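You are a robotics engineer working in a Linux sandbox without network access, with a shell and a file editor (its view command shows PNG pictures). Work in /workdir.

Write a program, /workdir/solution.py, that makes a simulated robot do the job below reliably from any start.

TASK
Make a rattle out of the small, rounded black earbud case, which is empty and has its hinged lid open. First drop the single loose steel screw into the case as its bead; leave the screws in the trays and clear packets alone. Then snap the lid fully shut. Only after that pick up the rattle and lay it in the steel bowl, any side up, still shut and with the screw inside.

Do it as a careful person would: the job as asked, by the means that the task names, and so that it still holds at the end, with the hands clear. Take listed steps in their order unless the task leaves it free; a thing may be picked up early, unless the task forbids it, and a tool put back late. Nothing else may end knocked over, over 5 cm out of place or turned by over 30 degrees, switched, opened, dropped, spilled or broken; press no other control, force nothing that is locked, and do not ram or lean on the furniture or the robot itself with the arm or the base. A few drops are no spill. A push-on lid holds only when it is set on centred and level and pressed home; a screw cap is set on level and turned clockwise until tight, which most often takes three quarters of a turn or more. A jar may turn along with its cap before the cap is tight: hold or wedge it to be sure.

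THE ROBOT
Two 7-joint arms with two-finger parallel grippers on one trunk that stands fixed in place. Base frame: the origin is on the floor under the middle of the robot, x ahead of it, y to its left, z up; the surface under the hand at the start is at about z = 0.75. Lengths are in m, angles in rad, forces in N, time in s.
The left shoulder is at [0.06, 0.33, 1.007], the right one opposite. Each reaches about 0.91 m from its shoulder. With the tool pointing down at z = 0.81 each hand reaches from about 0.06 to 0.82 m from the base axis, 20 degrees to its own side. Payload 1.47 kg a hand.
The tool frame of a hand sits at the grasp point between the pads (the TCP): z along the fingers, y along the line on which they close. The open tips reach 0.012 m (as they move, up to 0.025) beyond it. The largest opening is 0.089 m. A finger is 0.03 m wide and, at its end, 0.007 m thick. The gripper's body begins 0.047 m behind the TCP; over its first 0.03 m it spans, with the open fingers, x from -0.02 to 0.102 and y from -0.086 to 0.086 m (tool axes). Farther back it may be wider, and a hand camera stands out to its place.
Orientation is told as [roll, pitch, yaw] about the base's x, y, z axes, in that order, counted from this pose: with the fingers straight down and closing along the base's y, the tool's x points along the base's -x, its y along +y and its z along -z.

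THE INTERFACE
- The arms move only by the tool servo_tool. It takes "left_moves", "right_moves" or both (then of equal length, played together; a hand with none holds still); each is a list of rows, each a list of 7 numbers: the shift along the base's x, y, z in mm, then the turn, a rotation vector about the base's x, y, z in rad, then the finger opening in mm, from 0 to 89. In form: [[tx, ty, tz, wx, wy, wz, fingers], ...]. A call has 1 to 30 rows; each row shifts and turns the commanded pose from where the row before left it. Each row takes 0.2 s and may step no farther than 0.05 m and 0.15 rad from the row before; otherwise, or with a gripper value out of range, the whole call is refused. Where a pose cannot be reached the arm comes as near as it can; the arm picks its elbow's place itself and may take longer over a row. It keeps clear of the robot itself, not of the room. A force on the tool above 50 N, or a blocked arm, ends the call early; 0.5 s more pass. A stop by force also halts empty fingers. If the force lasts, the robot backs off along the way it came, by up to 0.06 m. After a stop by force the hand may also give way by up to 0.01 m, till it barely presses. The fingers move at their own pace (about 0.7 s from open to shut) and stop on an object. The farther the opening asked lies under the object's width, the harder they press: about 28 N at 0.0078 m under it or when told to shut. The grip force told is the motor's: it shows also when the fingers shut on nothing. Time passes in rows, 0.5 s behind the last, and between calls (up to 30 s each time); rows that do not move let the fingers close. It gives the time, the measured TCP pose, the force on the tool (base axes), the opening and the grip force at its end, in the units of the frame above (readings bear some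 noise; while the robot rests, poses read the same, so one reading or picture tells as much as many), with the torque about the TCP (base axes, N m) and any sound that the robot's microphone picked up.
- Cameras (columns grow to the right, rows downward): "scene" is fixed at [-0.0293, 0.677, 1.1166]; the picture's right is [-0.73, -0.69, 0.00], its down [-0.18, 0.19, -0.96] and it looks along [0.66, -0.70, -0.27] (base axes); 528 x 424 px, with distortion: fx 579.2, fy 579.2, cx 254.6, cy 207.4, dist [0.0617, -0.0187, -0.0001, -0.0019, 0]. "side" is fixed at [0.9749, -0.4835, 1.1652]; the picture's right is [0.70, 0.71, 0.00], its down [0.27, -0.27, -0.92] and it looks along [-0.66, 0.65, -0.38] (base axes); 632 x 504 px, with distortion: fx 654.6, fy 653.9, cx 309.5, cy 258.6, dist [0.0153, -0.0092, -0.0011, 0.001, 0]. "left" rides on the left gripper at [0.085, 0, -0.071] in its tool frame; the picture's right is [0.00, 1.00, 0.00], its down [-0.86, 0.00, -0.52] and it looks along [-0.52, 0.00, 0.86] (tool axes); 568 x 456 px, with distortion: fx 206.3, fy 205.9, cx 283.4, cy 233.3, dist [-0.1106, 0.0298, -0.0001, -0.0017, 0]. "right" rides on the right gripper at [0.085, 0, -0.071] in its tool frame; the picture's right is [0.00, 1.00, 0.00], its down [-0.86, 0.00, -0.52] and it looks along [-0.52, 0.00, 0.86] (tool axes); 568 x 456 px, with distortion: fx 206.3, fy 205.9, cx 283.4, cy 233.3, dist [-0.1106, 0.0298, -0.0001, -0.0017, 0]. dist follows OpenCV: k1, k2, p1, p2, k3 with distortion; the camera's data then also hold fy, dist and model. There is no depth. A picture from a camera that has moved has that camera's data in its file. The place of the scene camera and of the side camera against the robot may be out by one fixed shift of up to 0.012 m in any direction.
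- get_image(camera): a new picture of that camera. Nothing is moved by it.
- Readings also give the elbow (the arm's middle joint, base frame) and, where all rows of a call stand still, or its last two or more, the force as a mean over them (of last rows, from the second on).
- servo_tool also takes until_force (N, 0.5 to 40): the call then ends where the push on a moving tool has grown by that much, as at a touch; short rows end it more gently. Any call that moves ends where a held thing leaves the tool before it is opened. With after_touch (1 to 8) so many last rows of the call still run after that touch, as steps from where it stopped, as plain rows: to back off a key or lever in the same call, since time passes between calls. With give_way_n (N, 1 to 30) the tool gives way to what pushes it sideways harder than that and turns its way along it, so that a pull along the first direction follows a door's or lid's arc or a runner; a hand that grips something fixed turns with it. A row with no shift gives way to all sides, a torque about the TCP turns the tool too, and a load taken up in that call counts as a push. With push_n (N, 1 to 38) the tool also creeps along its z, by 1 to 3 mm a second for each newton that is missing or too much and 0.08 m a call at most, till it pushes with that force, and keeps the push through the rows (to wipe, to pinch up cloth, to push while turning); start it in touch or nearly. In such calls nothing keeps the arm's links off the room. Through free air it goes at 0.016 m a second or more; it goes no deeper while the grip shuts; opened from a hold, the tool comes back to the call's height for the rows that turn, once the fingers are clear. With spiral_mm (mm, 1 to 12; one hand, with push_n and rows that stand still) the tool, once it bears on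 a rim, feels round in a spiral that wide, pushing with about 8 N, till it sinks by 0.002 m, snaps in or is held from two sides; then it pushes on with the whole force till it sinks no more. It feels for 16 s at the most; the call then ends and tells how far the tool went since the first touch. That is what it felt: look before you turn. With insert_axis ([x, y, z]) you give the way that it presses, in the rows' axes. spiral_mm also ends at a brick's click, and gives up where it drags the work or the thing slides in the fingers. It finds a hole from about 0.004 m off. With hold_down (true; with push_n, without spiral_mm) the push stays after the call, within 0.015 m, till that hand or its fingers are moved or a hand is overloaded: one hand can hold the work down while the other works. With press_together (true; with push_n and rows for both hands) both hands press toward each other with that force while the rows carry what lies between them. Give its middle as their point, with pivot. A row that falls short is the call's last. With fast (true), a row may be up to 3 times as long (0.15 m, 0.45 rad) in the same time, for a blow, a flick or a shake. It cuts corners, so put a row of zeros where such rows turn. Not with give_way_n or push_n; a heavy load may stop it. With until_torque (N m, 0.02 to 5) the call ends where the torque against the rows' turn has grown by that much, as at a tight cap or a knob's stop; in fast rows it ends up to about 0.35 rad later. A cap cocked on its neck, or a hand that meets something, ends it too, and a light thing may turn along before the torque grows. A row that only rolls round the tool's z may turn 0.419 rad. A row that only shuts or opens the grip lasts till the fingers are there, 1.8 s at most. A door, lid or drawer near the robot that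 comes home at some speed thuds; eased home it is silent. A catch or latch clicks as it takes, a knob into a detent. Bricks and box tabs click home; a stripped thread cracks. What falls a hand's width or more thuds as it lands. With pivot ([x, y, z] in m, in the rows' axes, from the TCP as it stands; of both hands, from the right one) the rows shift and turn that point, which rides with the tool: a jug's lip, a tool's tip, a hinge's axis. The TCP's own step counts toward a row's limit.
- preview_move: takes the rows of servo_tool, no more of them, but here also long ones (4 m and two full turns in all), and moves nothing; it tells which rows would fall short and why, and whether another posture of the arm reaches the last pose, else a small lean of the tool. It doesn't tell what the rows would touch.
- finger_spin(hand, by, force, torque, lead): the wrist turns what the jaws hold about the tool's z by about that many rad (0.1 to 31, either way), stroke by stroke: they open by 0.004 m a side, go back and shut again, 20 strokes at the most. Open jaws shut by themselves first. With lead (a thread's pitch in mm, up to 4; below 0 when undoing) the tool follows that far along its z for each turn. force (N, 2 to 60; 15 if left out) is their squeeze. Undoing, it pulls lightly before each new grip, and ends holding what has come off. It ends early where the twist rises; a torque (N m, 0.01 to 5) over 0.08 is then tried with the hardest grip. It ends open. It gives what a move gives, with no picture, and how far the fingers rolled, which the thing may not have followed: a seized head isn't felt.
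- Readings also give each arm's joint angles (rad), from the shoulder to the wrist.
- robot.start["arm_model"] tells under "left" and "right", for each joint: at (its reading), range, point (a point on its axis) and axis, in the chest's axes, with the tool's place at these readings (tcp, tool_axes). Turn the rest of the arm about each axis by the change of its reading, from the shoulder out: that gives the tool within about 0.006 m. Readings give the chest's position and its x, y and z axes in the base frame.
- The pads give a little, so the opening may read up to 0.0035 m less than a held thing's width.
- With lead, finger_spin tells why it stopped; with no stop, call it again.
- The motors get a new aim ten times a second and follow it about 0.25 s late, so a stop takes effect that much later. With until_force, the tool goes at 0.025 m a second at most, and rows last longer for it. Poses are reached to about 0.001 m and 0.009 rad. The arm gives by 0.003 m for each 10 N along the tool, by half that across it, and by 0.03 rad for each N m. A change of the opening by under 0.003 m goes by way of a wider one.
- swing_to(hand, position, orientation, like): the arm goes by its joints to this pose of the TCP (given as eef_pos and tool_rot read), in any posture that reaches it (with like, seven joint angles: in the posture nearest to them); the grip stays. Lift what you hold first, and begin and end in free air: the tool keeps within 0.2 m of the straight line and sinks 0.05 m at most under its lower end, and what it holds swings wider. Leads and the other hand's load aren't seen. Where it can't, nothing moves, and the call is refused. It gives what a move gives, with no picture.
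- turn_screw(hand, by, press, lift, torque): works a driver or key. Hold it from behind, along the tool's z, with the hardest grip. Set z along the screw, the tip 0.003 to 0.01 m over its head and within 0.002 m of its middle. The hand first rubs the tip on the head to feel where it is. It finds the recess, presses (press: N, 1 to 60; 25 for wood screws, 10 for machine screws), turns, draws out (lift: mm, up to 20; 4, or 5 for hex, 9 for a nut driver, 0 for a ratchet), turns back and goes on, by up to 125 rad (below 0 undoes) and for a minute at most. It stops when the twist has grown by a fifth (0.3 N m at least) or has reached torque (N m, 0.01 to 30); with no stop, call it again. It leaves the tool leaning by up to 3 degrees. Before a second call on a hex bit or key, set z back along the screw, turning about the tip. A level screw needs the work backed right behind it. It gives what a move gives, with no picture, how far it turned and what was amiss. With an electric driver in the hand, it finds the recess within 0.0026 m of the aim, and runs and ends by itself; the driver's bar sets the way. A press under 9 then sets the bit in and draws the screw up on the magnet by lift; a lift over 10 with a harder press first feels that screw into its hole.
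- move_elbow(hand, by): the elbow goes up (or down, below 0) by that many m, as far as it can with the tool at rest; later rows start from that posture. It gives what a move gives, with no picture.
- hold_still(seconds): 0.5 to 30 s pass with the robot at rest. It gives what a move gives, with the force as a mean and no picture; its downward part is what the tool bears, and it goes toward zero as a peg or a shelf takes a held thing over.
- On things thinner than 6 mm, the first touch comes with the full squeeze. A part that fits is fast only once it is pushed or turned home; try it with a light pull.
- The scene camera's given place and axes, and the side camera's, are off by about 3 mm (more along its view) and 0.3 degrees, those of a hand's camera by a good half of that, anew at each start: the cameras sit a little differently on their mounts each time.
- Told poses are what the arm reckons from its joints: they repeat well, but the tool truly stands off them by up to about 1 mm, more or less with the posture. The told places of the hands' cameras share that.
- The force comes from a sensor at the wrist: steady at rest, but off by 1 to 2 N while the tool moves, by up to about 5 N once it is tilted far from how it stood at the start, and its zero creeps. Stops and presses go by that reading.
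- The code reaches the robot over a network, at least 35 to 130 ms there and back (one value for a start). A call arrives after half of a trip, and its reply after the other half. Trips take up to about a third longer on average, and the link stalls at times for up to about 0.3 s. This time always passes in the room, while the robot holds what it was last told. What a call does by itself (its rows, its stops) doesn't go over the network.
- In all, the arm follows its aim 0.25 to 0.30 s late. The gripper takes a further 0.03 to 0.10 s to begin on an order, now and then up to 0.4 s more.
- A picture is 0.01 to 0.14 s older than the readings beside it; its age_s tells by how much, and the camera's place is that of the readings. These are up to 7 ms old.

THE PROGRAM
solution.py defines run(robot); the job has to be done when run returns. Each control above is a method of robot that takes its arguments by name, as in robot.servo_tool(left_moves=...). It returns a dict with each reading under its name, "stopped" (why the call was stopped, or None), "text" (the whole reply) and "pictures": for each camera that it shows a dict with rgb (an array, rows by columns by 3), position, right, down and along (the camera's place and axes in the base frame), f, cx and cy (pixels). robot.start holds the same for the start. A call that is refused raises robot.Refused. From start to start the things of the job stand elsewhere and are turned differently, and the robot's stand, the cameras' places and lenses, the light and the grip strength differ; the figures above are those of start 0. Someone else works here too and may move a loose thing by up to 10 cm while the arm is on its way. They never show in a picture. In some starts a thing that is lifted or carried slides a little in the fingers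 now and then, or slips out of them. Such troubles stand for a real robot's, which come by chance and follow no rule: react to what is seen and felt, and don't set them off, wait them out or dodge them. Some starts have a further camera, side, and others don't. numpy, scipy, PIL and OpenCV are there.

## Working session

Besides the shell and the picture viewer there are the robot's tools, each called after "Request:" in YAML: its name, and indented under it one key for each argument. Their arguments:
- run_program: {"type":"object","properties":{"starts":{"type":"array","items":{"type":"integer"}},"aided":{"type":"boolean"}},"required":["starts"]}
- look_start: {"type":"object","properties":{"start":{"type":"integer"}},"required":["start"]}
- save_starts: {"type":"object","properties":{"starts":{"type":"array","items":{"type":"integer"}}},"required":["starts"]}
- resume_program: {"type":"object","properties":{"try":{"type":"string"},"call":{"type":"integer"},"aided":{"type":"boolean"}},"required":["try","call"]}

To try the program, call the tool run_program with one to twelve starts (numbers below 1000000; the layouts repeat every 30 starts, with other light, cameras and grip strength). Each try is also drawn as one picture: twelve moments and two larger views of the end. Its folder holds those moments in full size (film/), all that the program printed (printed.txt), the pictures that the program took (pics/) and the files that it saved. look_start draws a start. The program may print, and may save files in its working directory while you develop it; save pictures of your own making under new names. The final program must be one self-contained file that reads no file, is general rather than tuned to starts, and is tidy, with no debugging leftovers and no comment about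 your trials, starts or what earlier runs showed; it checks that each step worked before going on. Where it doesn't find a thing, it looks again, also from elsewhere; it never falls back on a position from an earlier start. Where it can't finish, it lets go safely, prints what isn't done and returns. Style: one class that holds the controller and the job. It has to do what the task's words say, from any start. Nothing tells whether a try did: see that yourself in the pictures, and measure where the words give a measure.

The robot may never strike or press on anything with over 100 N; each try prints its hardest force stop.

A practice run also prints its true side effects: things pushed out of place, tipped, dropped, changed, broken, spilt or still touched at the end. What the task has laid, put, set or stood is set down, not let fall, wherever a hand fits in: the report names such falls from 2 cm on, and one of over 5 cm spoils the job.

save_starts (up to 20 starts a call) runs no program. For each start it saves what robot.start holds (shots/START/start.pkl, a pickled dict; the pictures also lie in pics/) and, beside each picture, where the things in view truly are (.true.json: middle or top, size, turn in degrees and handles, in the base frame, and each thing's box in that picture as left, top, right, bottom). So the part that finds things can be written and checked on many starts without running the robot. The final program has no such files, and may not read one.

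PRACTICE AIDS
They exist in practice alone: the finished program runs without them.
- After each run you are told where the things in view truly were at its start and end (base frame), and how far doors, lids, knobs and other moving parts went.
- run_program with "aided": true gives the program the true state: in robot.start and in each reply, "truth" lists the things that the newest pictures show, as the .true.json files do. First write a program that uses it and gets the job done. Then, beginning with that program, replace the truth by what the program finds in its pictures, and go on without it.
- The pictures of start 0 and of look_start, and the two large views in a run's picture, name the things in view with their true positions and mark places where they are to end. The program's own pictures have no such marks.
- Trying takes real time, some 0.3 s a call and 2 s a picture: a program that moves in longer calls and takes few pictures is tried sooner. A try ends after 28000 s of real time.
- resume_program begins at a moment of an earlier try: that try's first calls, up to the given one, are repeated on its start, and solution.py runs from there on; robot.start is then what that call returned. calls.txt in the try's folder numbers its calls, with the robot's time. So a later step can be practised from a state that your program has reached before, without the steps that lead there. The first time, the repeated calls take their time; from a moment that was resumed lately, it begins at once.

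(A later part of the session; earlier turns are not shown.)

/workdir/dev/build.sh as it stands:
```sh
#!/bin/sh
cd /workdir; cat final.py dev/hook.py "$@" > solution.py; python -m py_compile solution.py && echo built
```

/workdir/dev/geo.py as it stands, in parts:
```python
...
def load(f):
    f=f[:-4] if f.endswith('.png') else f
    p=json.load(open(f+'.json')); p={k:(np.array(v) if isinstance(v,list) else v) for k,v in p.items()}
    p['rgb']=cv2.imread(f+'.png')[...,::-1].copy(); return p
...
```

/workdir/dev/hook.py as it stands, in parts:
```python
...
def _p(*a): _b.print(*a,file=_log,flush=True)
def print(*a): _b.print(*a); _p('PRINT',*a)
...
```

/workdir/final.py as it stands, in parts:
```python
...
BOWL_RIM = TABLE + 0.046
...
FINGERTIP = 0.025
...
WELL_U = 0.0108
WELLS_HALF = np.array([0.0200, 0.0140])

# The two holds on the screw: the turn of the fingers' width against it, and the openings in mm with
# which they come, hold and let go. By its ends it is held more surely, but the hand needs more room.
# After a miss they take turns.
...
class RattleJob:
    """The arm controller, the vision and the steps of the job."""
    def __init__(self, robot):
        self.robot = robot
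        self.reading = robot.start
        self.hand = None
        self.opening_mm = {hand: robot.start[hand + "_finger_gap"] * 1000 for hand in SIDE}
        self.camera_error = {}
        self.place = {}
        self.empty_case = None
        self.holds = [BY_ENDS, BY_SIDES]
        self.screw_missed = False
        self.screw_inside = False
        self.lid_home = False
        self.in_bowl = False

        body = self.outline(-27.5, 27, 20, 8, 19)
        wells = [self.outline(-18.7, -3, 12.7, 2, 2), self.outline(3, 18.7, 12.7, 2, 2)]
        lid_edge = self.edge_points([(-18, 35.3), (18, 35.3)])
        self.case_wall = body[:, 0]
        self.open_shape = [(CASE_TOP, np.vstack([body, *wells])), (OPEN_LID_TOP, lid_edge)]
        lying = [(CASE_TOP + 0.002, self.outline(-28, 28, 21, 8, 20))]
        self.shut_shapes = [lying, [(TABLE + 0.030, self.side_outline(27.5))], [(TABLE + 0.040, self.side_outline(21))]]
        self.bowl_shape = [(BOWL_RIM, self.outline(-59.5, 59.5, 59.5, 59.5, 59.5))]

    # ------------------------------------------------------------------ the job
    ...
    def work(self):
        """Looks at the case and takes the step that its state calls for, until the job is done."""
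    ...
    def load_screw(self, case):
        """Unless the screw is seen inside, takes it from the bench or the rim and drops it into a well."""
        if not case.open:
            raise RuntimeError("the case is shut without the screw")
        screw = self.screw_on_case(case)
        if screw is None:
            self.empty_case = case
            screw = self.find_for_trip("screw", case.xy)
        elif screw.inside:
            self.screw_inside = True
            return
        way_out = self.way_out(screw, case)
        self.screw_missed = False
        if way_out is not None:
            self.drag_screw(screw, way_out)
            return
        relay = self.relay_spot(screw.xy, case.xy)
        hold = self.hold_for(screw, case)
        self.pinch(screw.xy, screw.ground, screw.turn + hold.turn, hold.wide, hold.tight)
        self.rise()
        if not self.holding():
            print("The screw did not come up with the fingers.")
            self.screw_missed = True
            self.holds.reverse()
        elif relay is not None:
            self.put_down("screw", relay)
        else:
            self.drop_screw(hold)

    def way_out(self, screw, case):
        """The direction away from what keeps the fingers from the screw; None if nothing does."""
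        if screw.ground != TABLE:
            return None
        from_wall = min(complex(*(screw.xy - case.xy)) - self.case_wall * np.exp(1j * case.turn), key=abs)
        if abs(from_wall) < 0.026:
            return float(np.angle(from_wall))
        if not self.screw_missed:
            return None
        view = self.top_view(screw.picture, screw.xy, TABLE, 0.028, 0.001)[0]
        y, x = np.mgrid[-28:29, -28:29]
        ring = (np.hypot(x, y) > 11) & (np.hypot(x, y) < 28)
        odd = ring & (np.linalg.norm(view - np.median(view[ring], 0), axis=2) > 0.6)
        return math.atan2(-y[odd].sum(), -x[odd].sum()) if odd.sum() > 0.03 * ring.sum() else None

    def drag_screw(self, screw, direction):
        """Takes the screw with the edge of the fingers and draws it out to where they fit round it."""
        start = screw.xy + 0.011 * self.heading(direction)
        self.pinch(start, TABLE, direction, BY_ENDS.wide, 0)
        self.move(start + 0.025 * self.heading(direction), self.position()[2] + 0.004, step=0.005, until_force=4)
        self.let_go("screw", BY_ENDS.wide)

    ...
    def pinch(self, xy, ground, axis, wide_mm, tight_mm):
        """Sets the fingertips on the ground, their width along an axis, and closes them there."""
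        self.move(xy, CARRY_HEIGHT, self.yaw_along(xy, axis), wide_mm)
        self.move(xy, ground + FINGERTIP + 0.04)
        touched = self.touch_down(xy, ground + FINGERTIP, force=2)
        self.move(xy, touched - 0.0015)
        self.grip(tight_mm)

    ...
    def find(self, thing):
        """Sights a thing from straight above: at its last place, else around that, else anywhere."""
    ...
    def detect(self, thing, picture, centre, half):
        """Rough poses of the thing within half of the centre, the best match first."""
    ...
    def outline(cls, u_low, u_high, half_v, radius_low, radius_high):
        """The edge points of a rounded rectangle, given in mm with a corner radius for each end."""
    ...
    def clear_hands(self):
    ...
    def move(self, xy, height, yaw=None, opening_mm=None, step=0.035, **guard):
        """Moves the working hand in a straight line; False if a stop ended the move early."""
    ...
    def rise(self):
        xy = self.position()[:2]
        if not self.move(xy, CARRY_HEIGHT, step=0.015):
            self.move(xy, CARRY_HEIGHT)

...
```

Request:
run_program:
  starts: [3299]
  aided: true

```text
start 3299: the program ran to its end; ended at 120 s after 70 calls; force stops 0; side effects: none; picture: runs/028_start3299/film.png
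truly, at the start (base frame, m): screw middle [0.467, 0.059, 0.752], turned -114.0 degrees; earbud case middle [0.499, -0.167, 0.76], turned -42.0 degrees; earbud case lid middle [0.52, -0.144, 0.789], turned to 100.0 degrees (shut 0.0, open 100.0); steel bowl middle [0.498, 0.156, 0.773], turned 17.0 degrees; blanking plate middle [0.554, -0.026, 0.768], turned 180.0 degrees; blanking plate middle [0.618, -0.015, 0.782], turned -97.0 degrees; blanking plate middle [0.603, -0.023, 0.766], turned 37.0 degrees; blanking plate middle [0.606, -0.05, 0.765], turned -180.0 degrees; blanking plate middle [0.642, -0.011, 0.764], turned -97.0 degrees; green bottle cap middle [0.591, -0.088, 0.762], turned -90.0 degrees; black phone middle [0.599, -0.199, 0.759], turned -71.0 degrees; blanking plate middle [0.676, -0.039, 0.774], turned 152.0 degrees; socket insert middle [0.671, -0.028, 0.76], turned 7.0 degrees; fennel sachet middle [0.605, -0.089, 0.754], its own corners [[0.564, -0.054, 0.754], [0.564, -0.124, 0.754], [0.645, -0.124, 0.754], [0.645, -0.054, 0.754]], 100% lying open; jute sacking middle [0.624, -0.394, 0.76], its own corners [[0.422, -0.165, 0.753], [0.518, -0.696, 0.752], [0.849, -0.636, 0.754], [0.746, -0.127, 0.754]], 70% lying open; piano switch rocker middle [0.729, 0.173, 0.771], turned to 0.0 degrees (shut 0.0, open 10.0)
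truly, at the end (base frame, m): screw middle [0.498, 0.149, 0.765], turned 0.0 degrees; earbud case middle [0.498, 0.159, 0.764], turned 90.0 degrees; earbud case lid middle [0.499, 0.159, 0.778], turned to 0.0 degrees (shut 0.0, open 100.0); steel bowl middle [0.498, 0.156, 0.773], turned 17.0 degrees; green card scrap middle [0.61, 0.484, 0.753], its own corners [[0.581, 0.5, 0.753], [0.616, 0.451, 0.753], [0.639, 0.468, 0.752], [0.604, 0.516, 0.754]], 100% lying open; jute sacking middle [0.623, -0.394, 0.76], its own corners [[0.42, -0.162, 0.753], [0.519, -0.696, 0.752], [0.849, -0.636, 0.754], [0.746, -0.127, 0.754]], 70% lying open; clear wrapper middle [0.634, 0.375, 0.754], its own corners [[0.663, 0.318, 0.752], [0.68, 0.417, 0.752], [0.61, 0.433, 0.755], [0.585, 0.336, 0.752]], 98% lying open; black phone middle [0.6, -0.2, 0.759], turned -70.0 degrees; clear wrapper middle [0.698, 0.561, 0.755], its own corners [[0.652, 0.536, 0.752], [0.726, 0.518, 0.764], [0.745, 0.582, 0.752], [0.667, 0.605, 0.754]], 95% lying open
truly, parts that move: earbud case lid turns from 0 (shut) to 100 (open) degrees: 100 at the start, -0 to 100 on the way, 0 at the end; piano switch rocker turns from 0 (shut) to 10 (open) degrees: 0 at the start, 0 to 0 on the way, 0 at the end
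The rattle lies shut in the bowl.
```

```bash
cd /workdir && cat dev/data.py dev/geo.py | head -70; grep -n "pinch" runs/028_start3299/log.txt | cut -c1-220
```

```text
import glob,pickle,os,json,numpy as np
from geo import load
def entries(pattern,tags=None):
    out=[]
    for d in sorted(glob.glob('/workdir/runs/'+pattern)):
        if not os.path.exists(d+'/log.pkl'): continue
        L=pickle.load(open(d+'/log.pkl','rb'))
        fs=sorted(f for f in glob.glob(d+'/pics/*.png') if not os.path.basename(f).startswith('000'))
        for e,f in zip(L,fs):
            assert f.endswith(e['cam']+'.png'),(f,e['cam'])
            e['file']=f; e['run']=os.path.basename(d)
            if tags is None or e['tag'] in tags: out.append(e)
    return out
def sheet(ims,cols,path):
    import cv2
    ims=list(ims)
    while len(ims)%cols: ims.append(ims[0]*0)
    cv2.imwrite(path,np.vstack([np.hstack(ims[k:k+cols]) for k in range(0,len(ims),cols)])[...,::-1])
import json,cv2,numpy as np
def load(f):
    f=f[:-4] if f.endswith('.png') else f
    p=json.load(open(f+'.json')); p={k:(np.array(v) if isinstance(v,list) else v) for k,v in p.items()}
    p['rgb']=cv2.imread(f+'.png')[...,::-1].copy(); return p
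def project(p,X):
    d=np.asarray(X,float)-p['position']
    z=d@p['along']; x=d@p['right']/z; y=d@p['down']/z
    k1,k2,p1,p2,k3=p['dist']; r2=x*x+y*y; g=1+r2*(k1+r2*(k2+r2*k3))
    return np.stack([p['cx']+p['f']*(x*g+2*p1*x*y+p2*(r2+2*x*x)),p['cy']+p['fy']*(y*g+p1*(r2+2*y*y)+2*p2*x*y)],-1)
def rect(p,o,U,V,half,res):
    a=np.arange(-half,half+1e-9,res); A,B=np.meshgrid(a,-a)
    X=o+A[...,None]*U+B[...,None]*V
    uv=project(p,X).astype(np.float32)
    return cv2.remap(p['rgb'],uv[...,0],uv[...,1],cv2.INTER_CUBIC)
def grid(im,half,res,step=0.01):
    n=im.shape[0]; c=n//2
    for k in range(-int(half/step+1e-6),int(half/step+1e-6)+1):
      for j in range(-int(half/step+1e-6),int(half/step+1e-6)+1):
        cv2.drawMarker(im,(int(c+k*step/res),int(c+j*step/res)),(255,0,0) if k*j==0 else (0,255,0),cv2.MARKER_CROSS,5)
    return im
48:21 PIC load_screw>pinch
49:22 39.8 r pinch>pinch>move>move [0.4657, 0.0608, 0.8553] [0.0, 0.003, 2.702] F [0.1, -0.2, 0.1] gap 0.0269 J [0.4, 0.5, 0.4, 1.8, -0.2, 0.9, 1.4] 
51:23 40.8 r pinch>pinch>move>move [0.4666, 0.0595, 0.8151] [0.002, -0.005, 2.702] F [-0.1, -0.2, 0.1] gap 0.0269 J [0.4, 0.5, 0.4, 1.8, -0.3, 0.8, 1.4] 
53:24 44.5 r pinch>touch_down>move>move [0.4661, 0.0597, 0.7752] [0.0, 0.002, 2.702] F [-0.3, -0.4, 0.6] gap 0.0271 J [0.4, 0.6, 0.4, 1.8, -0.3, 0.8, 1.4] ['stopped in row 16 (right hand): the force on the tool changed b
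55:25 45.5 r pinch>pinch>move>move [0.4662, 0.0597, 0.7752] [-0.002, 0.003, 2.704] F [-0.4, -0.6, 2.4] gap 0.0271 J [0.4, 0.6, 0.4, 1.8, -0.3, 0.8, 1.4] 
57:26 46.6 r load_screw>pinch>pinch>grip [0.4662, 0.0595, 0.7754] [-0.005, 0.0, 2.705] F [-1.6, -1.4, 5.1] gap 0.0179 J [0.4, 0.6, 0.4, 1.8, -0.3, 0.7, 1.4] 
58:27 PIC load_screw>pinch
```

```bash
cd /workdir && python - <<'E'
import glob,json,numpy as np
for s in range(30):
    T={}
    for f in glob.glob(f'shots/{s}/**/*.true.json',recursive=True):
        j=json.load(open(f))
        j=j if isinstance(j,list) else j.get('things',j.get('truth'))
        for t in j: T[t['name']]=t
    try:
        b,c,w=[np.array(T[k]['centre'][:2]) for k in('steel bowl','earbud case','screw')]
        print(s,'bowl',b,'case',c,'screw',w,'b-c %.0f b-s %.0f c-s %.0f'%tuple(1000*np.linalg.norm(d) for d in(b-c,b-w,c-w)))
    except KeyError as e: print(s,'missing',e)
E
```

```text
0 bowl [0.59 0.33] case [ 0.599 -0.117] screw [0.532 0.034] b-c 447 b-s 302 c-s 165
1 bowl [0.392 0.191] case [ 0.499 -0.067] screw [0.35 0.04] b-c 279 b-s 157 c-s 183
2 bowl [0.482 0.218] case [ 0.549 -0.117] screw [0.379 0.029] b-c 342 b-s 215 c-s 224
3 bowl [0.439 0.16 ] case [ 0.549 -0.067] screw [0.58  0.004] b-c 252 b-s 210 c-s 77
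4 bowl [0.431 0.157] case [ 0.549 -0.117] screw [0.442 0.001] b-c 298 b-s 156 c-s 159
5 bowl [0.445 0.21 ] case [ 0.499 -0.167] screw [0.35  0.082] b-c 381 b-s 159 c-s 290
6 bowl [0.554 0.101] case [ 0.549 -0.167] screw [ 0.394 -0.306] b-c 268 b-s 437 c-s 208
7 bowl [0.501 0.288] case [ 0.499 -0.117] screw [0.465 0.048] b-c 405 b-s 243 c-s 168
8 bowl [0.453 0.189] case [ 0.499 -0.167] screw [ 0.418 -0.042] b-c 359 b-s 234 c-s 149
9 bowl [0.552 0.264] case [ 0.549 -0.117] screw [ 0.441 -0.189] b-c 381 b-s 466 c-s 130
10 bowl [0.482 0.086] case [ 0.499 -0.167] screw [ 0.46  -0.059] b-c 254 b-s 147 c-s 115
11 bowl [0.506 0.234] case [ 0.549 -0.117] screw [0.405 0.152] b-c 354 b-s 130 c-s 305
12 bowl [0.489 0.241] case [ 0.549 -0.117] screw [0.386 0.097] b-c 363 b-s 177 c-s 269
13 bowl [0.402 0.052] case [ 0.499 -0.166] screw [ 0.331 -0.21 ] b-c 239 b-s 271 c-s 174
14 bowl [0.484 0.393] case [ 0.499 -0.067] screw [ 0.37  -0.014] b-c 460 b-s 423 c-s 139
15 bowl [0.547 0.154] case [ 0.549 -0.166] screw [0.381 0.053] b-c 320 b-s 194 c-s 276
16 bowl [0.621 0.185] case [ 0.599 -0.117] screw [ 0.614 -0.022] b-c 303 b-s 207 c-s 96
17 bowl [0.472 0.304] case [ 0.549 -0.067] screw [0.383 0.22 ] b-c 379 b-s 122 c-s 332
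18 bowl [0.553 0.237] case [ 0.549 -0.117] screw [ 0.41  -0.134] b-c 354 b-s 398 c-s 140
19 bowl [0.479 0.245] case [ 0.549 -0.067] screw [0.416 0.08 ] b-c 320 b-s 177 c-s 198
20 bowl [0.495 0.221] case [ 0.599 -0.117] screw [0.574 0.039] b-c 354 b-s 198 c-s 158
21 bowl [0.424 0.299] case [ 0.499 -0.117] screw [ 0.391 -0.136] b-c 423 b-s 436 c-s 110
22 bowl [0.479 0.311] case [ 0.599 -0.117] screw [0.561 0.021] b-c 445 b-s 301 c-s 143
23 bowl [0.509 0.224] case [ 0.499 -0.067] screw [0.364 0.206] b-c 291 b-s 146 c-s 305
24 bowl [0.412 0.298] case [ 0.499 -0.117] screw [0.409 0.035] b-c 424 b-s 263 c-s 177
25 bowl [0.458 0.249] case [ 0.549 -0.117] screw [0.4   0.044] b-c 377 b-s 213 c-s 219
26 bowl [0.598 0.29 ] case [ 0.599 -0.117] screw [ 0.54  -0.033] b-c 407 b-s 328 c-s 103
27 bowl [0.449 0.124] case [ 0.549 -0.067] screw [0.587 0.026] b-c 216 b-s 169 c-s 100
28 bowl [0.506 0.3  ] case [ 0.499 -0.117] screw [0.522 0.189] b-c 417 b-s 112 c-s 307
29 bowl [0.498 0.156] case [ 0.499 -0.167] screw [0.467 0.059] b-c 323 b-s 102 c-s 228
```

```bash
cd /workdir && cat > dev/m3299.py <<'E'
import sys,glob; sys.path[:0]=['/workdir','/workdir/dev']
import numpy as np, types
from geo import load
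import final
R=types.SimpleNamespace(start={'left_finger_gap':0,'right_finger_gap':0})
J=final.RattleJob(R)
for f in sorted(glob.glob('runs/027_start3299/pics/*.png')):
    if '000_' in f: continue
    p=load(f); c=np.array([0.467,0.065])
    b=J.detect('bowl',p,c,0.16)
    s=J.detect('screw',p,c,0.02)
    print(f[-13:],np.round(p['position'],3),[(np.round(q.xy,3).tolist(),round(q.score,2)) for q in b[:2]],[(np.round(q.xy,4).tolist(),round(q.score,1),round(np.degrees(q.turn))) for q in s[:1]])
E
python dev/m3299.py
```

```text
/008_left.png [0.469 0.168 1.001] [([0.495, 0.157], 0.49), ([0.328, 0.024], 0.2)] [([0.465, 0.057], 29.0, 70)]
/011_left.png [0.631 0.172 1.001] [([0.496, 0.156], 0.42), ([0.523, 0.183], 0.23)] [([0.462, 0.057], 24.4, 70)]
016_right.png [ 0.63  -0.149  1.001] [([0.499, 0.151], 0.29), ([0.512, 0.121], 0.28)] [([0.467, 0.057], 9.7, 60)]
019_right.png [ 0.469 -0.151  1.002] [([0.333, -0.014], 0.19), ([0.445, -0.093], 0.15)] [([0.469, 0.045], -0.0, 0)]
021_right.png [ 0.497 -0.164  0.925] [([0.559, -0.091], 0.1), ([0.31, -0.024], 0.1)] [([0.447, 0.045], -0.0, 0)]
024_right.png [ 0.496 -0.165  0.926] [([0.605, -0.08], 0.2), ([0.548, -0.087], 0.18)] [([0.447, 0.045], -0.0, 0)]
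026_right.png [0.465 0.058 0.925] [([0.495, 0.155], 0.22), ([0.542, -0.057], 0.19)] [([0.465, 0.06], 23.3, 70)]
038_right.png [ 0.498 -0.167  0.926] [([0.559, -0.09], 0.1), ([0.31, -0.057], 0.09)] [([0.447, 0.045], -0.0, 0)]
040_right.png [0.467 0.061 0.926] [([0.437, 0.139], 0.4), ([0.417, 0.118], 0.2)] [([0.467, 0.065], 22.1, 70)]
051_right.png [ 0.498 -0.166  0.927] [([0.559, -0.09], 0.1), ([0.31, -0.005], 0.08)] [([0.447, 0.045], -0.0, 0)]
053_right.png [0.468 0.067 0.925] [([0.435, 0.143], 0.4), ([0.418, 0.122], 0.22)] [([0.465, 0.067], 24.7, 60)]
065_right.png [ 0.5   -0.166  0.926] [([0.559, -0.091], 0.1), ([0.311, -0.027], 0.09)] [([0.447, 0.045], -0.0, 0)]
067_right.png [0.467 0.069 0.925] [([0.435, 0.146], 0.41), ([0.417, 0.124], 0.2)] [([0.465, 0.067], 24.6, 60)]
077_right.png [ 0.499 -0.166  0.926] [([0.559, -0.09], 0.1), ([0.31, -0.026], 0.09)] [([0.447, 0.045], -0.0, 0)]
080_right.png [0.467 0.068 0.925] [([0.433, 0.148], 0.41), ([0.53, -0.052], 0.19)] [([0.465, 0.067], 21.1, 60)]
090_right.png [ 0.498 -0.165  0.926] [([0.606, -0.08], 0.2), ([0.548, -0.087], 0.18)] [([0.447, 0.045], -0.0, 0)]
098_right.png [ 0.498 -0.166  0.925] [([0.559, -0.09], 0.1), ([0.311, -0.044], 0.09)] [([0.447, 0.045], -0.0, 0)]
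101_right.png [ 0.499 -0.165  0.926] [([0.606, -0.079], 0.2), ([0.548, -0.087], 0.17)] [([0.447, 0.045], -0.0, 0)]
103_right.png [ 0.498 -0.166  0.926] [([0.559, -0.09], 0.1), ([0.31, -0.024], 0.1)] [([0.447, 0.045], -0.0, 0)]
114_right.png [ 0.499 -0.167  0.927] [([0.506, -0.082], 0.11), ([0.454, -0.094], 0.1)] [([0.447, 0.045], -0.0, 0)]
116_right.png [0.494 0.158 0.924] [([0.432, 0.148], 0.43), ([0.426, 0.172], 0.25)] [([0.447, 0.045], -0.0, 0)]
118_right.png [0.494 0.157 0.981] [([0.433, 0.15], 0.67), ([0.605, -0.04], 0.25)] [([0.472, 0.067], 0.3, 80)]
121_right.png [0.434 0.15  0.926] [([0.431, 0.151], 0.51), ([0.408, 0.142], 0.3)] [([0.471, 0.068], 0.2, 80)]
123_right.png [ 0.501 -0.165  0.926] [([0.456, -0.093], 0.11), ([0.507, -0.081], 0.11)] [([0.447, 0.045], -0.0, 0)]
131_right.png [0.433 0.153 0.926] [([0.432, 0.151], 0.46), ([0.408, 0.157], 0.3)] [([0.461, 0.057], 0.7, 10)]
140_right.png [0.432 0.152 0.926] [([0.431, 0.155], 0.54), ([0.349, 0.223], 0.16)] [([0.471, 0.069], 0.1, 70)]
```

```bash
cd /workdir && cat > solution.py <<'E'
def run(robot):
    r=robot.start
    print(r['clock'],r.get('right_eef_pos'),r.get('right_tool_rot'),r.get('right_wrist_force'),r.get('stopped'))
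    for cam in ('scene','side','right'):
        try: r=robot.get_image(camera=cam)
        except robot.Refused: continue
        print(cam,[(t['name'],t['centre'],t.get('yaw')) for t in r['truth'] if t['name'] in('steel bowl','screw')])
E
```

```text
(no output)
```

Request:
resume_program:
  try: "027_start3299"
  call: 22
  aided: true

```text
start 3299: the program ran to its end; ended at 43 s after 3 calls; force stops 0; side effects: parts bowl was pushed out of place; picture: runs/029_start3299/film.png
truly, at the start (base frame, m): screw middle [0.467, 0.059, 0.752], turned -114.0 degrees; earbud case middle [0.499, -0.167, 0.76], turned -42.0 degrees; earbud case lid middle [0.52, -0.144, 0.789], turned to 100.0 degrees (shut 0.0, open 100.0); steel bowl middle [0.498, 0.156, 0.773], turned 17.0 degrees; blanking plate middle [0.554, -0.026, 0.768], turned 180.0 degrees; blanking plate middle [0.618, -0.015, 0.782], turned -97.0 degrees; blanking plate middle [0.603, -0.023, 0.766], turned 37.0 degrees; blanking plate middle [0.606, -0.05, 0.765], turned -180.0 degrees; blanking plate middle [0.642, -0.011, 0.764], turned -97.0 degrees; green bottle cap middle [0.591, -0.088, 0.762], turned -90.0 degrees; black phone middle [0.599, -0.199, 0.759], turned -71.0 degrees; blanking plate middle [0.676, -0.039, 0.774], turned 152.0 degrees; socket insert middle [0.671, -0.028, 0.76], turned 7.0 degrees; fennel sachet middle [0.605, -0.089, 0.754], its own corners [[0.564, -0.054, 0.754], [0.564, -0.124, 0.754], [0.645, -0.124, 0.754], [0.645, -0.054, 0.754]], 100% lying open; jute sacking middle [0.624, -0.394, 0.76], its own corners [[0.422, -0.165, 0.753], [0.518, -0.696, 0.752], [0.849, -0.636, 0.754], [0.746, -0.127, 0.754]], 70% lying open; piano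 switch rocker middle [0.729, 0.173, 0.771], turned to 0.0 degrees (shut 0.0, open 10.0)
truly, at the end (base frame, m): screw middle [0.467, 0.059, 0.752], turned -114.0 degrees; earbud case middle [0.499, -0.167, 0.76], turned -42.0 degrees; earbud case lid middle [0.52, -0.144, 0.789], turned to 100.0 degrees (shut 0.0, open 100.0); steel bowl middle [0.437, 0.138, 0.773], turned 36.0 degrees; blanking plate middle [0.554, -0.026, 0.768], turned 180.0 degrees; blanking plate middle [0.603, -0.023, 0.766], turned 37.0 degrees; blanking plate middle [0.618, -0.015, 0.782], turned -97.0 degrees; blanking plate middle [0.606, -0.05, 0.765], turned -180.0 degrees; blanking plate middle [0.642, -0.011, 0.764], turned -97.0 degrees; green bottle cap middle [0.591, -0.088, 0.762], turned -90.0 degrees; fennel sachet middle [0.605, -0.089, 0.754], its own corners [[0.564, -0.054, 0.754], [0.564, -0.124, 0.754], [0.645, -0.124, 0.754], [0.645, -0.054, 0.754]], 100% lying open; socket insert middle [0.671, -0.028, 0.76], turned 7.0 degrees; blanking plate middle [0.676, -0.039, 0.774], turned 152.0 degrees; piano switch rocker middle [0.729, 0.173, 0.771], turned to 0.0 degrees (shut 0.0, open 10.0); wrapped piano switch middle [0.729, 0.173, 0.761], turned 105.0 degrees; clear switch sleeve middle [0.724, 0.192, 0.761], its own corners [[0.76, 0.141, 0.762], [0.728, 0.256, 0.759], [0.689, 0.246, 0.759], [0.719, 0.129, 0.762]], 83% lying open
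truly, parts that move: earbud case lid turns from 0 (shut) to 100 (open) degrees: 100 at the start, 100 to 100 on the way, 100 at the end; piano switch rocker turns from 0 (shut) to 10 (open) degrees: 0 at the start, 0 to 0 on the way, 0 at the end
43.0 [0.466, 0.0586, 0.814] [0.002, 0.002, 2.704] [-0.3, 0.2, -0.4] None
scene [('screw', [0.467, 0.059, 0.752], -114.0), ('steel bowl', [0.437, 0.138, 0.773], 36.0)]
side [('screw', [0.467, 0.059, 0.752], -114.0), ('steel bowl', [0.437, 0.138, 0.773], 36.0)]
right [('screw', [0.467, 0.059, 0.752], -114.0), ('steel bowl', [0.437, 0.138, 0.773], 36.0)]
```

```bash
cd /workdir && cat solution.py; ls runs | tail -4
```

```text
def run(robot):
    r=robot.start
    print(r['clock'],r.get('right_eef_pos'),r.get('right_tool_rot'),r.get('right_wrist_force'),r.get('stopped'))
    for cam in ('scene','side','right'):
        try: r=robot.get_image(camera=cam)
        except robot.Refused: continue
        print(cam,[(t['name'],t['centre'],t.get('yaw')) for t in r['truth'] if t['name'] in('steel bowl','screw')])
027_start3268
027_start3299
028_start3299
029_start3299
```

Request:
resume_program:
  try: "027_start3299"
  call: 21
  aided: true

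```text
start 3299: the program ran to its end; ended at 42 s after 3 calls; force stops 0; side effects: none; picture: runs/030_start3299/film.png
truly, at the start (base frame, m): screw middle [0.467, 0.059, 0.752], turned -114.0 degrees; earbud case middle [0.499, -0.167, 0.76], turned -42.0 degrees; earbud case lid middle [0.52, -0.144, 0.789], turned to 100.0 degrees (shut 0.0, open 100.0); steel bowl middle [0.498, 0.156, 0.773], turned 17.0 degrees; blanking plate middle [0.554, -0.026, 0.768], turned 180.0 degrees; blanking plate middle [0.618, -0.015, 0.782], turned -97.0 degrees; blanking plate middle [0.603, -0.023, 0.766], turned 37.0 degrees; blanking plate middle [0.606, -0.05, 0.765], turned -180.0 degrees; blanking plate middle [0.642, -0.011, 0.764], turned -97.0 degrees; green bottle cap middle [0.591, -0.088, 0.762], turned -90.0 degrees; black phone middle [0.599, -0.199, 0.759], turned -71.0 degrees; blanking plate middle [0.676, -0.039, 0.774], turned 152.0 degrees; socket insert middle [0.671, -0.028, 0.76], turned 7.0 degrees; fennel sachet middle [0.605, -0.089, 0.754], its own corners [[0.564, -0.054, 0.754], [0.564, -0.124, 0.754], [0.645, -0.124, 0.754], [0.645, -0.054, 0.754]], 100% lying open; jute sacking middle [0.624, -0.394, 0.76], its own corners [[0.422, -0.165, 0.753], [0.518, -0.696, 0.752], [0.849, -0.636, 0.754], [0.746, -0.127, 0.754]], 70% lying open; piano switch rocker middle [0.729, 0.173, 0.771], turned to 0.0 degrees (shut 0.0, open 10.0)
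truly, at the end (base frame, m): screw middle [0.467, 0.059, 0.752], turned -114.0 degrees; earbud case middle [0.499, -0.167, 0.76], turned -42.0 degrees; earbud case lid middle [0.52, -0.144, 0.789], turned to 100.0 degrees (shut 0.0, open 100.0); steel bowl middle [0.498, 0.156, 0.773], turned 17.0 degrees; blanking plate middle [0.554, -0.026, 0.768], turned 180.0 degrees; blanking plate middle [0.603, -0.023, 0.766], turned 37.0 degrees; blanking plate middle [0.618, -0.015, 0.782], turned -97.0 degrees; blanking plate middle [0.606, -0.05, 0.765], turned -180.0 degrees; blanking plate middle [0.642, -0.011, 0.764], turned -97.0 degrees; green bottle cap middle [0.591, -0.088, 0.762], turned -90.0 degrees; fennel sachet middle [0.605, -0.089, 0.754], its own corners [[0.564, -0.054, 0.754], [0.564, -0.124, 0.754], [0.645, -0.124, 0.754], [0.645, -0.054, 0.754]], 100% lying open; socket insert middle [0.671, -0.028, 0.76], turned 7.0 degrees; blanking plate middle [0.676, -0.039, 0.774], turned 152.0 degrees; piano switch rocker middle [0.729, 0.173, 0.771], turned to 0.0 degrees (shut 0.0, open 10.0); wrapped piano switch middle [0.729, 0.173, 0.761], turned 105.0 degrees; clear switch sleeve middle [0.724, 0.192, 0.761], its own corners [[0.76, 0.141, 0.762], [0.728, 0.256, 0.759], [0.689, 0.246, 0.759], [0.719, 0.129, 0.762]], 83% lying open
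truly, parts that move: earbud case lid turns from 0 (shut) to 100 (open) degrees: 100 at the start, 100 to 100 on the way, 100 at the end; piano switch rocker turns from 0 (shut) to 10 (open) degrees: 0 at the start, 0 to 0 on the way, 0 at the end
42.0 [0.4668, 0.0612, 0.856] [0.0, 0.002, 2.7] [-0.4, -0.4, -0.3] None
scene [('screw', [0.467, 0.059, 0.752], -114.0), ('steel bowl', [0.498, 0.156, 0.773], 17.0)]
side [('screw', [0.467, 0.059, 0.752], -114.0), ('steel bowl', [0.498, 0.156, 0.773], 17.0)]
right [('screw', [0.467, 0.059, 0.752], -114.0), ('steel bowl', [0.498, 0.156, 0.773], 17.0)]
```

```bash
cd /workdir && cat > dev/bowlmoves.py <<'E'
import sys,glob; sys.path[:0]=['/workdir','/workdir/dev']
import numpy as np, types
from geo import load
import final
R=types.SimpleNamespace(start={'left_finger_gap':0,'right_finger_gap':0})
J=final.RattleJob(R)
for d in sys.argv[1:]:
    fs=[f for f in sorted(glob.glob(glob.glob(f'runs/*_start{d}')[0]+'/pics/*.png')) if '000_' not in f]
    out=[]
    for f in fs:
        p=load(f); b=J.detect('bowl',p,p['position'][:2],0.22)
        if b and b[0].score>0.38: out.append((f.split('/')[-1][:3],np.round(b[0].xy,3).tolist()))
    print(d,'moved %.0f mm'%(1000*np.linalg.norm(np.subtract(out[0][1],out[-1][1]))),out)
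E
python dev/bowlmoves.py 1113 1206 1268 2299 3020 3051
cat > solution.py <<'E'
def run(robot):
    r=robot.servo_tool(right_moves=[[0,0,15,0,0,0,27]]*6)
    print(r['text'][:100])
    robot.hold_still(seconds=5)
    r=robot.get_image(camera='scene')
    print([(t['name'],t['centre'],t.get('yaw')) for t in r['truth'] if t['name'] in('steel bowl','screw')])
E
```

```text
1113 moved 68 mm [('008', [0.442, 0.16]), ('064', [0.48, 0.106]), ('066', [0.481, 0.106]), ('068', [0.48, 0.106]), ('080', [0.481, 0.105]), ('088', [0.482, 0.105])]
1206 moved 90 mm [('011', [0.554, 0.101]), ('063', [0.502, 0.175]), ('066', [0.502, 0.175]), ('068', [0.503, 0.174]), ('079', [0.501, 0.175]), ('088', [0.502, 0.175])]
1268 moved 83 mm [('007', [0.449, 0.188]), ('065', [0.442, 0.269]), ('068', [0.442, 0.266]), ('087', [0.443, 0.264]), ('095', [0.428, 0.268])]
2299 moved 69 mm [('008', [0.478, 0.247]), ('066', [0.473, 0.176]), ('068', [0.474, 0.177]), ('070', [0.474, 0.177]), ('073', [0.476, 0.175]), ('085', [0.477, 0.175]), ('093', [0.474, 0.178])]
3020 moved 49 mm [('008', [0.496, 0.22]), ('011', [0.499, 0.219]), ('064', [0.499, 0.193]), ('066', [0.503, 0.172]), ('069', [0.503, 0.172]), ('080', [0.501, 0.173]), ('089', [0.503, 0.172])]
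3051 moved 68 mm [('008', [0.426, 0.297]), ('066', [0.423, 0.292]), ('069', [0.396, 0.239]), ('071', [0.396, 0.238]), ('073', [0.397, 0.237]), ('076', [0.397, 0.236]), ('078', [0.396, 0.239]), ('089', [0.395, 0.239]), ('098', [0.396, 0.236])]
```

Request:
resume_program:
  try: "027_start3299"
  call: 22
  aided: true

```text
start 3299: the program ran to its end; ended at 50 s after 3 calls; force stops 0; side effects: parts bowl was pushed out of place; picture: runs/031_start3299/film.png
truly, at the start (base frame, m): screw middle [0.467, 0.059, 0.752], turned -114.0 degrees; earbud case middle [0.499, -0.167, 0.76], turned -42.0 degrees; earbud case lid middle [0.52, -0.144, 0.789], turned to 100.0 degrees (shut 0.0, open 100.0); steel bowl middle [0.498, 0.156, 0.773], turned 17.0 degrees; blanking plate middle [0.554, -0.026, 0.768], turned 180.0 degrees; blanking plate middle [0.618, -0.015, 0.782], turned -97.0 degrees; blanking plate middle [0.603, -0.023, 0.766], turned 37.0 degrees; blanking plate middle [0.606, -0.05, 0.765], turned -180.0 degrees; blanking plate middle [0.642, -0.011, 0.764], turned -97.0 degrees; green bottle cap middle [0.591, -0.088, 0.762], turned -90.0 degrees; black phone middle [0.599, -0.199, 0.759], turned -71.0 degrees; blanking plate middle [0.676, -0.039, 0.774], turned 152.0 degrees; socket insert middle [0.671, -0.028, 0.76], turned 7.0 degrees; fennel sachet middle [0.605, -0.089, 0.754], its own corners [[0.564, -0.054, 0.754], [0.564, -0.124, 0.754], [0.645, -0.124, 0.754], [0.645, -0.054, 0.754]], 100% lying open; jute sacking middle [0.624, -0.394, 0.76], its own corners [[0.422, -0.165, 0.753], [0.518, -0.696, 0.752], [0.849, -0.636, 0.754], [0.746, -0.127, 0.754]], 70% lying open; piano switch rocker middle [0.729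, 0.173, 0.771], turned to 0.0 degrees (shut 0.0, open 10.0)
truly, at the end (base frame, m): screw middle [0.467, 0.059, 0.752], turned -114.0 degrees; earbud case middle [0.499, -0.167, 0.76], turned -42.0 degrees; earbud case lid middle [0.52, -0.144, 0.789], turned to 100.0 degrees (shut 0.0, open 100.0); steel bowl middle [0.437, 0.138, 0.773], turned 36.0 degrees; blanking plate middle [0.554, -0.026, 0.768], turned 180.0 degrees; blanking plate middle [0.618, -0.015, 0.782], turned -97.0 degrees; blanking plate middle [0.603, -0.023, 0.766], turned 37.0 degrees; blanking plate middle [0.606, -0.05, 0.765], turned -180.0 degrees; blanking plate middle [0.642, -0.011, 0.764], turned -97.0 degrees; green bottle cap middle [0.591, -0.088, 0.762], turned -90.0 degrees; fennel sachet middle [0.605, -0.089, 0.754], its own corners [[0.564, -0.054, 0.754], [0.564, -0.124, 0.754], [0.645, -0.124, 0.754], [0.645, -0.054, 0.754]], 100% lying open; socket insert middle [0.671, -0.028, 0.76], turned 7.0 degrees; blanking plate middle [0.676, -0.039, 0.774], turned 152.0 degrees; piano switch rocker middle [0.729, 0.173, 0.771], turned to 0.0 degrees (shut 0.0, open 10.0); wrapped piano switch middle [0.729, 0.173, 0.761], turned 105.0 degrees; clear switch sleeve middle [0.724, 0.192, 0.761], its own corners [[0.76, 0.141, 0.762], [0.728, 0.256, 0.759], [0.689, 0.246, 0.759], [0.719, 0.129, 0.762]], 83% lying open
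truly, parts that move: earbud case lid turns from 0 (shut) to 100 (open) degrees: 100 at the start, 100 to 100 on the way, 100 at the end; piano switch rocker turns from 0 (shut) to 10 (open) degrees: 0 at the start, 0 to 0 on the way, 0 at the end
clock: 44.8
left_eef_pos: [0.3607, 0.4193, 0.9997]
left_tool_rot: [-0.003, -0.002, -2.851]
left_wris
[('screw', [0.467, 0.059, 0.752], -114.0), ('steel bowl', [0.437, 0.138, 0.773], 36.0)]
```

```bash
cd /workdir && python - <<'E'
s=open('final.py').read()
def rep(a,b):
    global s
    assert s.count(a)==1,(s.count(a),a)
    s=s.replace(a,b)
rep('''            self.screw_missed = True
            self.holds.reverse()
''','''            self.screw_missed = True
            self.holds.reverse()
            if abs(self.from_bowl(screw.xy)) < 0.2:
                self.find("bowl")
''')
rep('''        if abs(from_wall) < 0.026:
            return float(np.angle(from_wall))
''','''        for away, room in ((from_wall, 0.026), (self.from_bowl(screw.xy), BOWL_RADIUS + 0.034)):
            if abs(away) < room:
                return float(np.angle(away))
''')
rep('''    def drag_screw(self, screw, direction):''','''    def from_bowl(self, xy):
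        """The way from where the bowl was last seen to a spot, as a complex number."""
        return complex(*(xy - self.place.get("bowl", math.inf)))

    def drag_screw(self, screw, direction):''')
rep('''        self.move(xy, ground + FINGERTIP + 0.04)
''','''        self.move(xy, BOWL_RIM + FINGERTIP + 0.010)
''')
rep('''WELLS_HALF = np.array([0.0200, 0.0140])
''','''WELLS_HALF = np.array([0.0200, 0.0140])

BOWL_RADIUS = 0.0595
''')
rep('''        self.bowl_shape = [(BOWL_RIM, self.outline(-59.5, 59.5, 59.5, 59.5, 59.5))]
''','''        rim = BOWL_RADIUS * 1000
        self.bowl_shape = [(BOWL_RIM, self.outline(-rim, rim, rim, rim, rim))]
''')
open('final.py','w').write(s)
E
diff dev/final_v5.py final.py; cat dev/x9.py
cat > dev/x15.py <<'E'
class _X(_Dev):
    def run(s):
        s.hand='right'; s.opening_mm['left']=0; s.opening_mm['right']=27
        s.place={'case':np.array([0.499,-0.167]),'screw':np.array([0.466,0.059]),'bowl':np.array([0.495,0.156])}
        s.rise()
        s.work(); s.clear_hands(); print(s.screw_inside,s.lid_home,s.in_bowl)
    def hold_for(s,screw,case):
        h=super().hold_for(screw,case); _p('PRINT hold',h.wide); return h
    def drag_screw(s,screw,d):
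        _p('PRINT drag',round(math.degrees(d))); super().drag_screw(screw,d)
    def look(s,*a,**k):
        p=super().look(*a,**k); t=s.robot.T.get('steel bowl'); q=s.robot.T.get('screw')
        _p('     bowl',t and (t['centre'],t['yaw']),'screw',q and (q['centre'],q['yaw'])); return p
_JOB=_X
E
sh dev/build.sh dev/x15.py
```

```text
41a42,43
> BOWL_RADIUS = 0.0595
> 
86c88,89
<         self.bowl_shape = [(BOWL_RIM, self.outline(-59.5, 59.5, 59.5, 59.5, 59.5))]
---
>         rim = BOWL_RADIUS * 1000
>         self.bowl_shape = [(BOWL_RIM, self.outline(-rim, rim, rim, rim, rim))]
147a151,152
>             if abs(self.from_bowl(screw.xy)) < 0.2:
>                 self.find("bowl")
158,159c163,165
<         if abs(from_wall) < 0.026:
<             return float(np.angle(from_wall))
---
>         for away, room in ((from_wall, 0.026), (self.from_bowl(screw.xy), BOWL_RADIUS + 0.034)):
>             if abs(away) < room:
>                 return float(np.angle(away))
167a174,177
>     def from_bowl(self, xy):
>         """The way from where the bowl was last seen to a spot, as a complex number."""
>         return complex(*(xy - self.place.get("bowl", math.inf)))
> 
192c202
<         self.move(xy, ground + FINGERTIP + 0.04)
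---
>         self.move(xy, BOWL_RIM + FINGERTIP + 0.010)
import random
MAX_STEPS=30
class _X(_Dev):
    todo=None
    def drop_screw(s,hold):
        T=s.robot.T; c=np.array(T['earbud case']['centre'][:2]); a=math.radians(T['earbud case']['yaw']); u,v=s.heading(a),s.heading(a+math.pi/2)
        if s.todo is None:
            random.seed(int(s.position()[0]*1e5)); s.todo=[(-10,-34),(-43,-82),(-25,-85),(-42,0),(5,-31),(-44,-25)]
        if not s.todo: return super().drop_screw(hold)
        q=s.todo.pop(0); xy=c+0.001*(q[0]*u+q[1]*v)
        s.move(xy,CARRY_HEIGHT,s.yaw_along(xy,random.uniform(0,3.14))); s.move(xy,CASE_TOP+FINGERTIP+0.006,step=0.01,until_force=2)
        s.let_go('screw',hold.loose); s.robot.get_image(camera='scene'); t=T['screw']; d=t['centre'][:2]-c
        _p('RES',q,'uv %.0f %.0f'%(1000*d@u,1000*d@v),t['centre'],'rel yaw %.0f'%((t['yaw']-math.degrees(a))%180))
    def drag_screw(s,screw,direction):
        a=np.array(s.robot.T['screw']['centre']); super().drag_screw(screw,direction); s.robot.get_image(camera='scene')
        _p('RES slide %.0f'%math.degrees(direction),np.round(1000*(s.robot.T['screw']['centre']-a)))
    def shut_lid(s,case): raise RuntimeError('dev end')
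_JOB=_X
built
```

Request:
resume_program:
  try: "027_start3299"
  call: 22
  aided: true

```text
start 3299: the program ran to its end; ended at 186 s after 86 calls; force stops 0; side effects: parts bowl was pushed out of place; picture: runs/032_start3299/film.png
truly, at the start (base frame, m): screw middle [0.467, 0.059, 0.752], turned -114.0 degrees; earbud case middle [0.499, -0.167, 0.76], turned -42.0 degrees; earbud case lid middle [0.52, -0.144, 0.789], turned to 100.0 degrees (shut 0.0, open 100.0); steel bowl middle [0.498, 0.156, 0.773], turned 17.0 degrees; blanking plate middle [0.554, -0.026, 0.768], turned 180.0 degrees; blanking plate middle [0.618, -0.015, 0.782], turned -97.0 degrees; blanking plate middle [0.603, -0.023, 0.766], turned 37.0 degrees; blanking plate middle [0.606, -0.05, 0.765], turned -180.0 degrees; blanking plate middle [0.642, -0.011, 0.764], turned -97.0 degrees; green bottle cap middle [0.591, -0.088, 0.762], turned -90.0 degrees; black phone middle [0.599, -0.199, 0.759], turned -71.0 degrees; blanking plate middle [0.676, -0.039, 0.774], turned 152.0 degrees; socket insert middle [0.671, -0.028, 0.76], turned 7.0 degrees; fennel sachet middle [0.605, -0.089, 0.754], its own corners [[0.564, -0.054, 0.754], [0.564, -0.124, 0.754], [0.645, -0.124, 0.754], [0.645, -0.054, 0.754]], 100% lying open; jute sacking middle [0.624, -0.394, 0.76], its own corners [[0.422, -0.165, 0.753], [0.518, -0.696, 0.752], [0.849, -0.636, 0.754], [0.746, -0.127, 0.754]], 70% lying open; piano switch rocker middle [0.729, 0.173, 0.771], turned to 0.0 degrees (shut 0.0, open 10.0)
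truly, at the end (base frame, m): earbud case middle [0.438, 0.141, 0.764], turned 101.0 degrees; earbud case lid middle [0.439, 0.142, 0.778], turned to -0.0 degrees (shut 0.0, open 100.0); steel bowl middle [0.438, 0.138, 0.773], turned 32.0 degrees; jute sacking middle [0.623, -0.394, 0.76], its own corners [[0.421, -0.163, 0.753], [0.519, -0.696, 0.752], [0.849, -0.636, 0.754], [0.746, -0.127, 0.754]], 70% lying open; clear wrapper middle [0.634, 0.375, 0.754], its own corners [[0.663, 0.318, 0.752], [0.68, 0.417, 0.752], [0.61, 0.433, 0.755], [0.585, 0.336, 0.752]], 98% lying open; black phone middle [0.6, -0.2, 0.759], turned -70.0 degrees
truly, parts that move: earbud case lid turns from 0 (shut) to 100 (open) degrees: 100 at the start, -0 to 100 on the way, -0 at the end; piano switch rocker turns from 0 (shut) to 10 (open) degrees: 0 at the start, 0 to 0 on the way, 0 at the end
The screw did not come up with the fingers.
True True True
```

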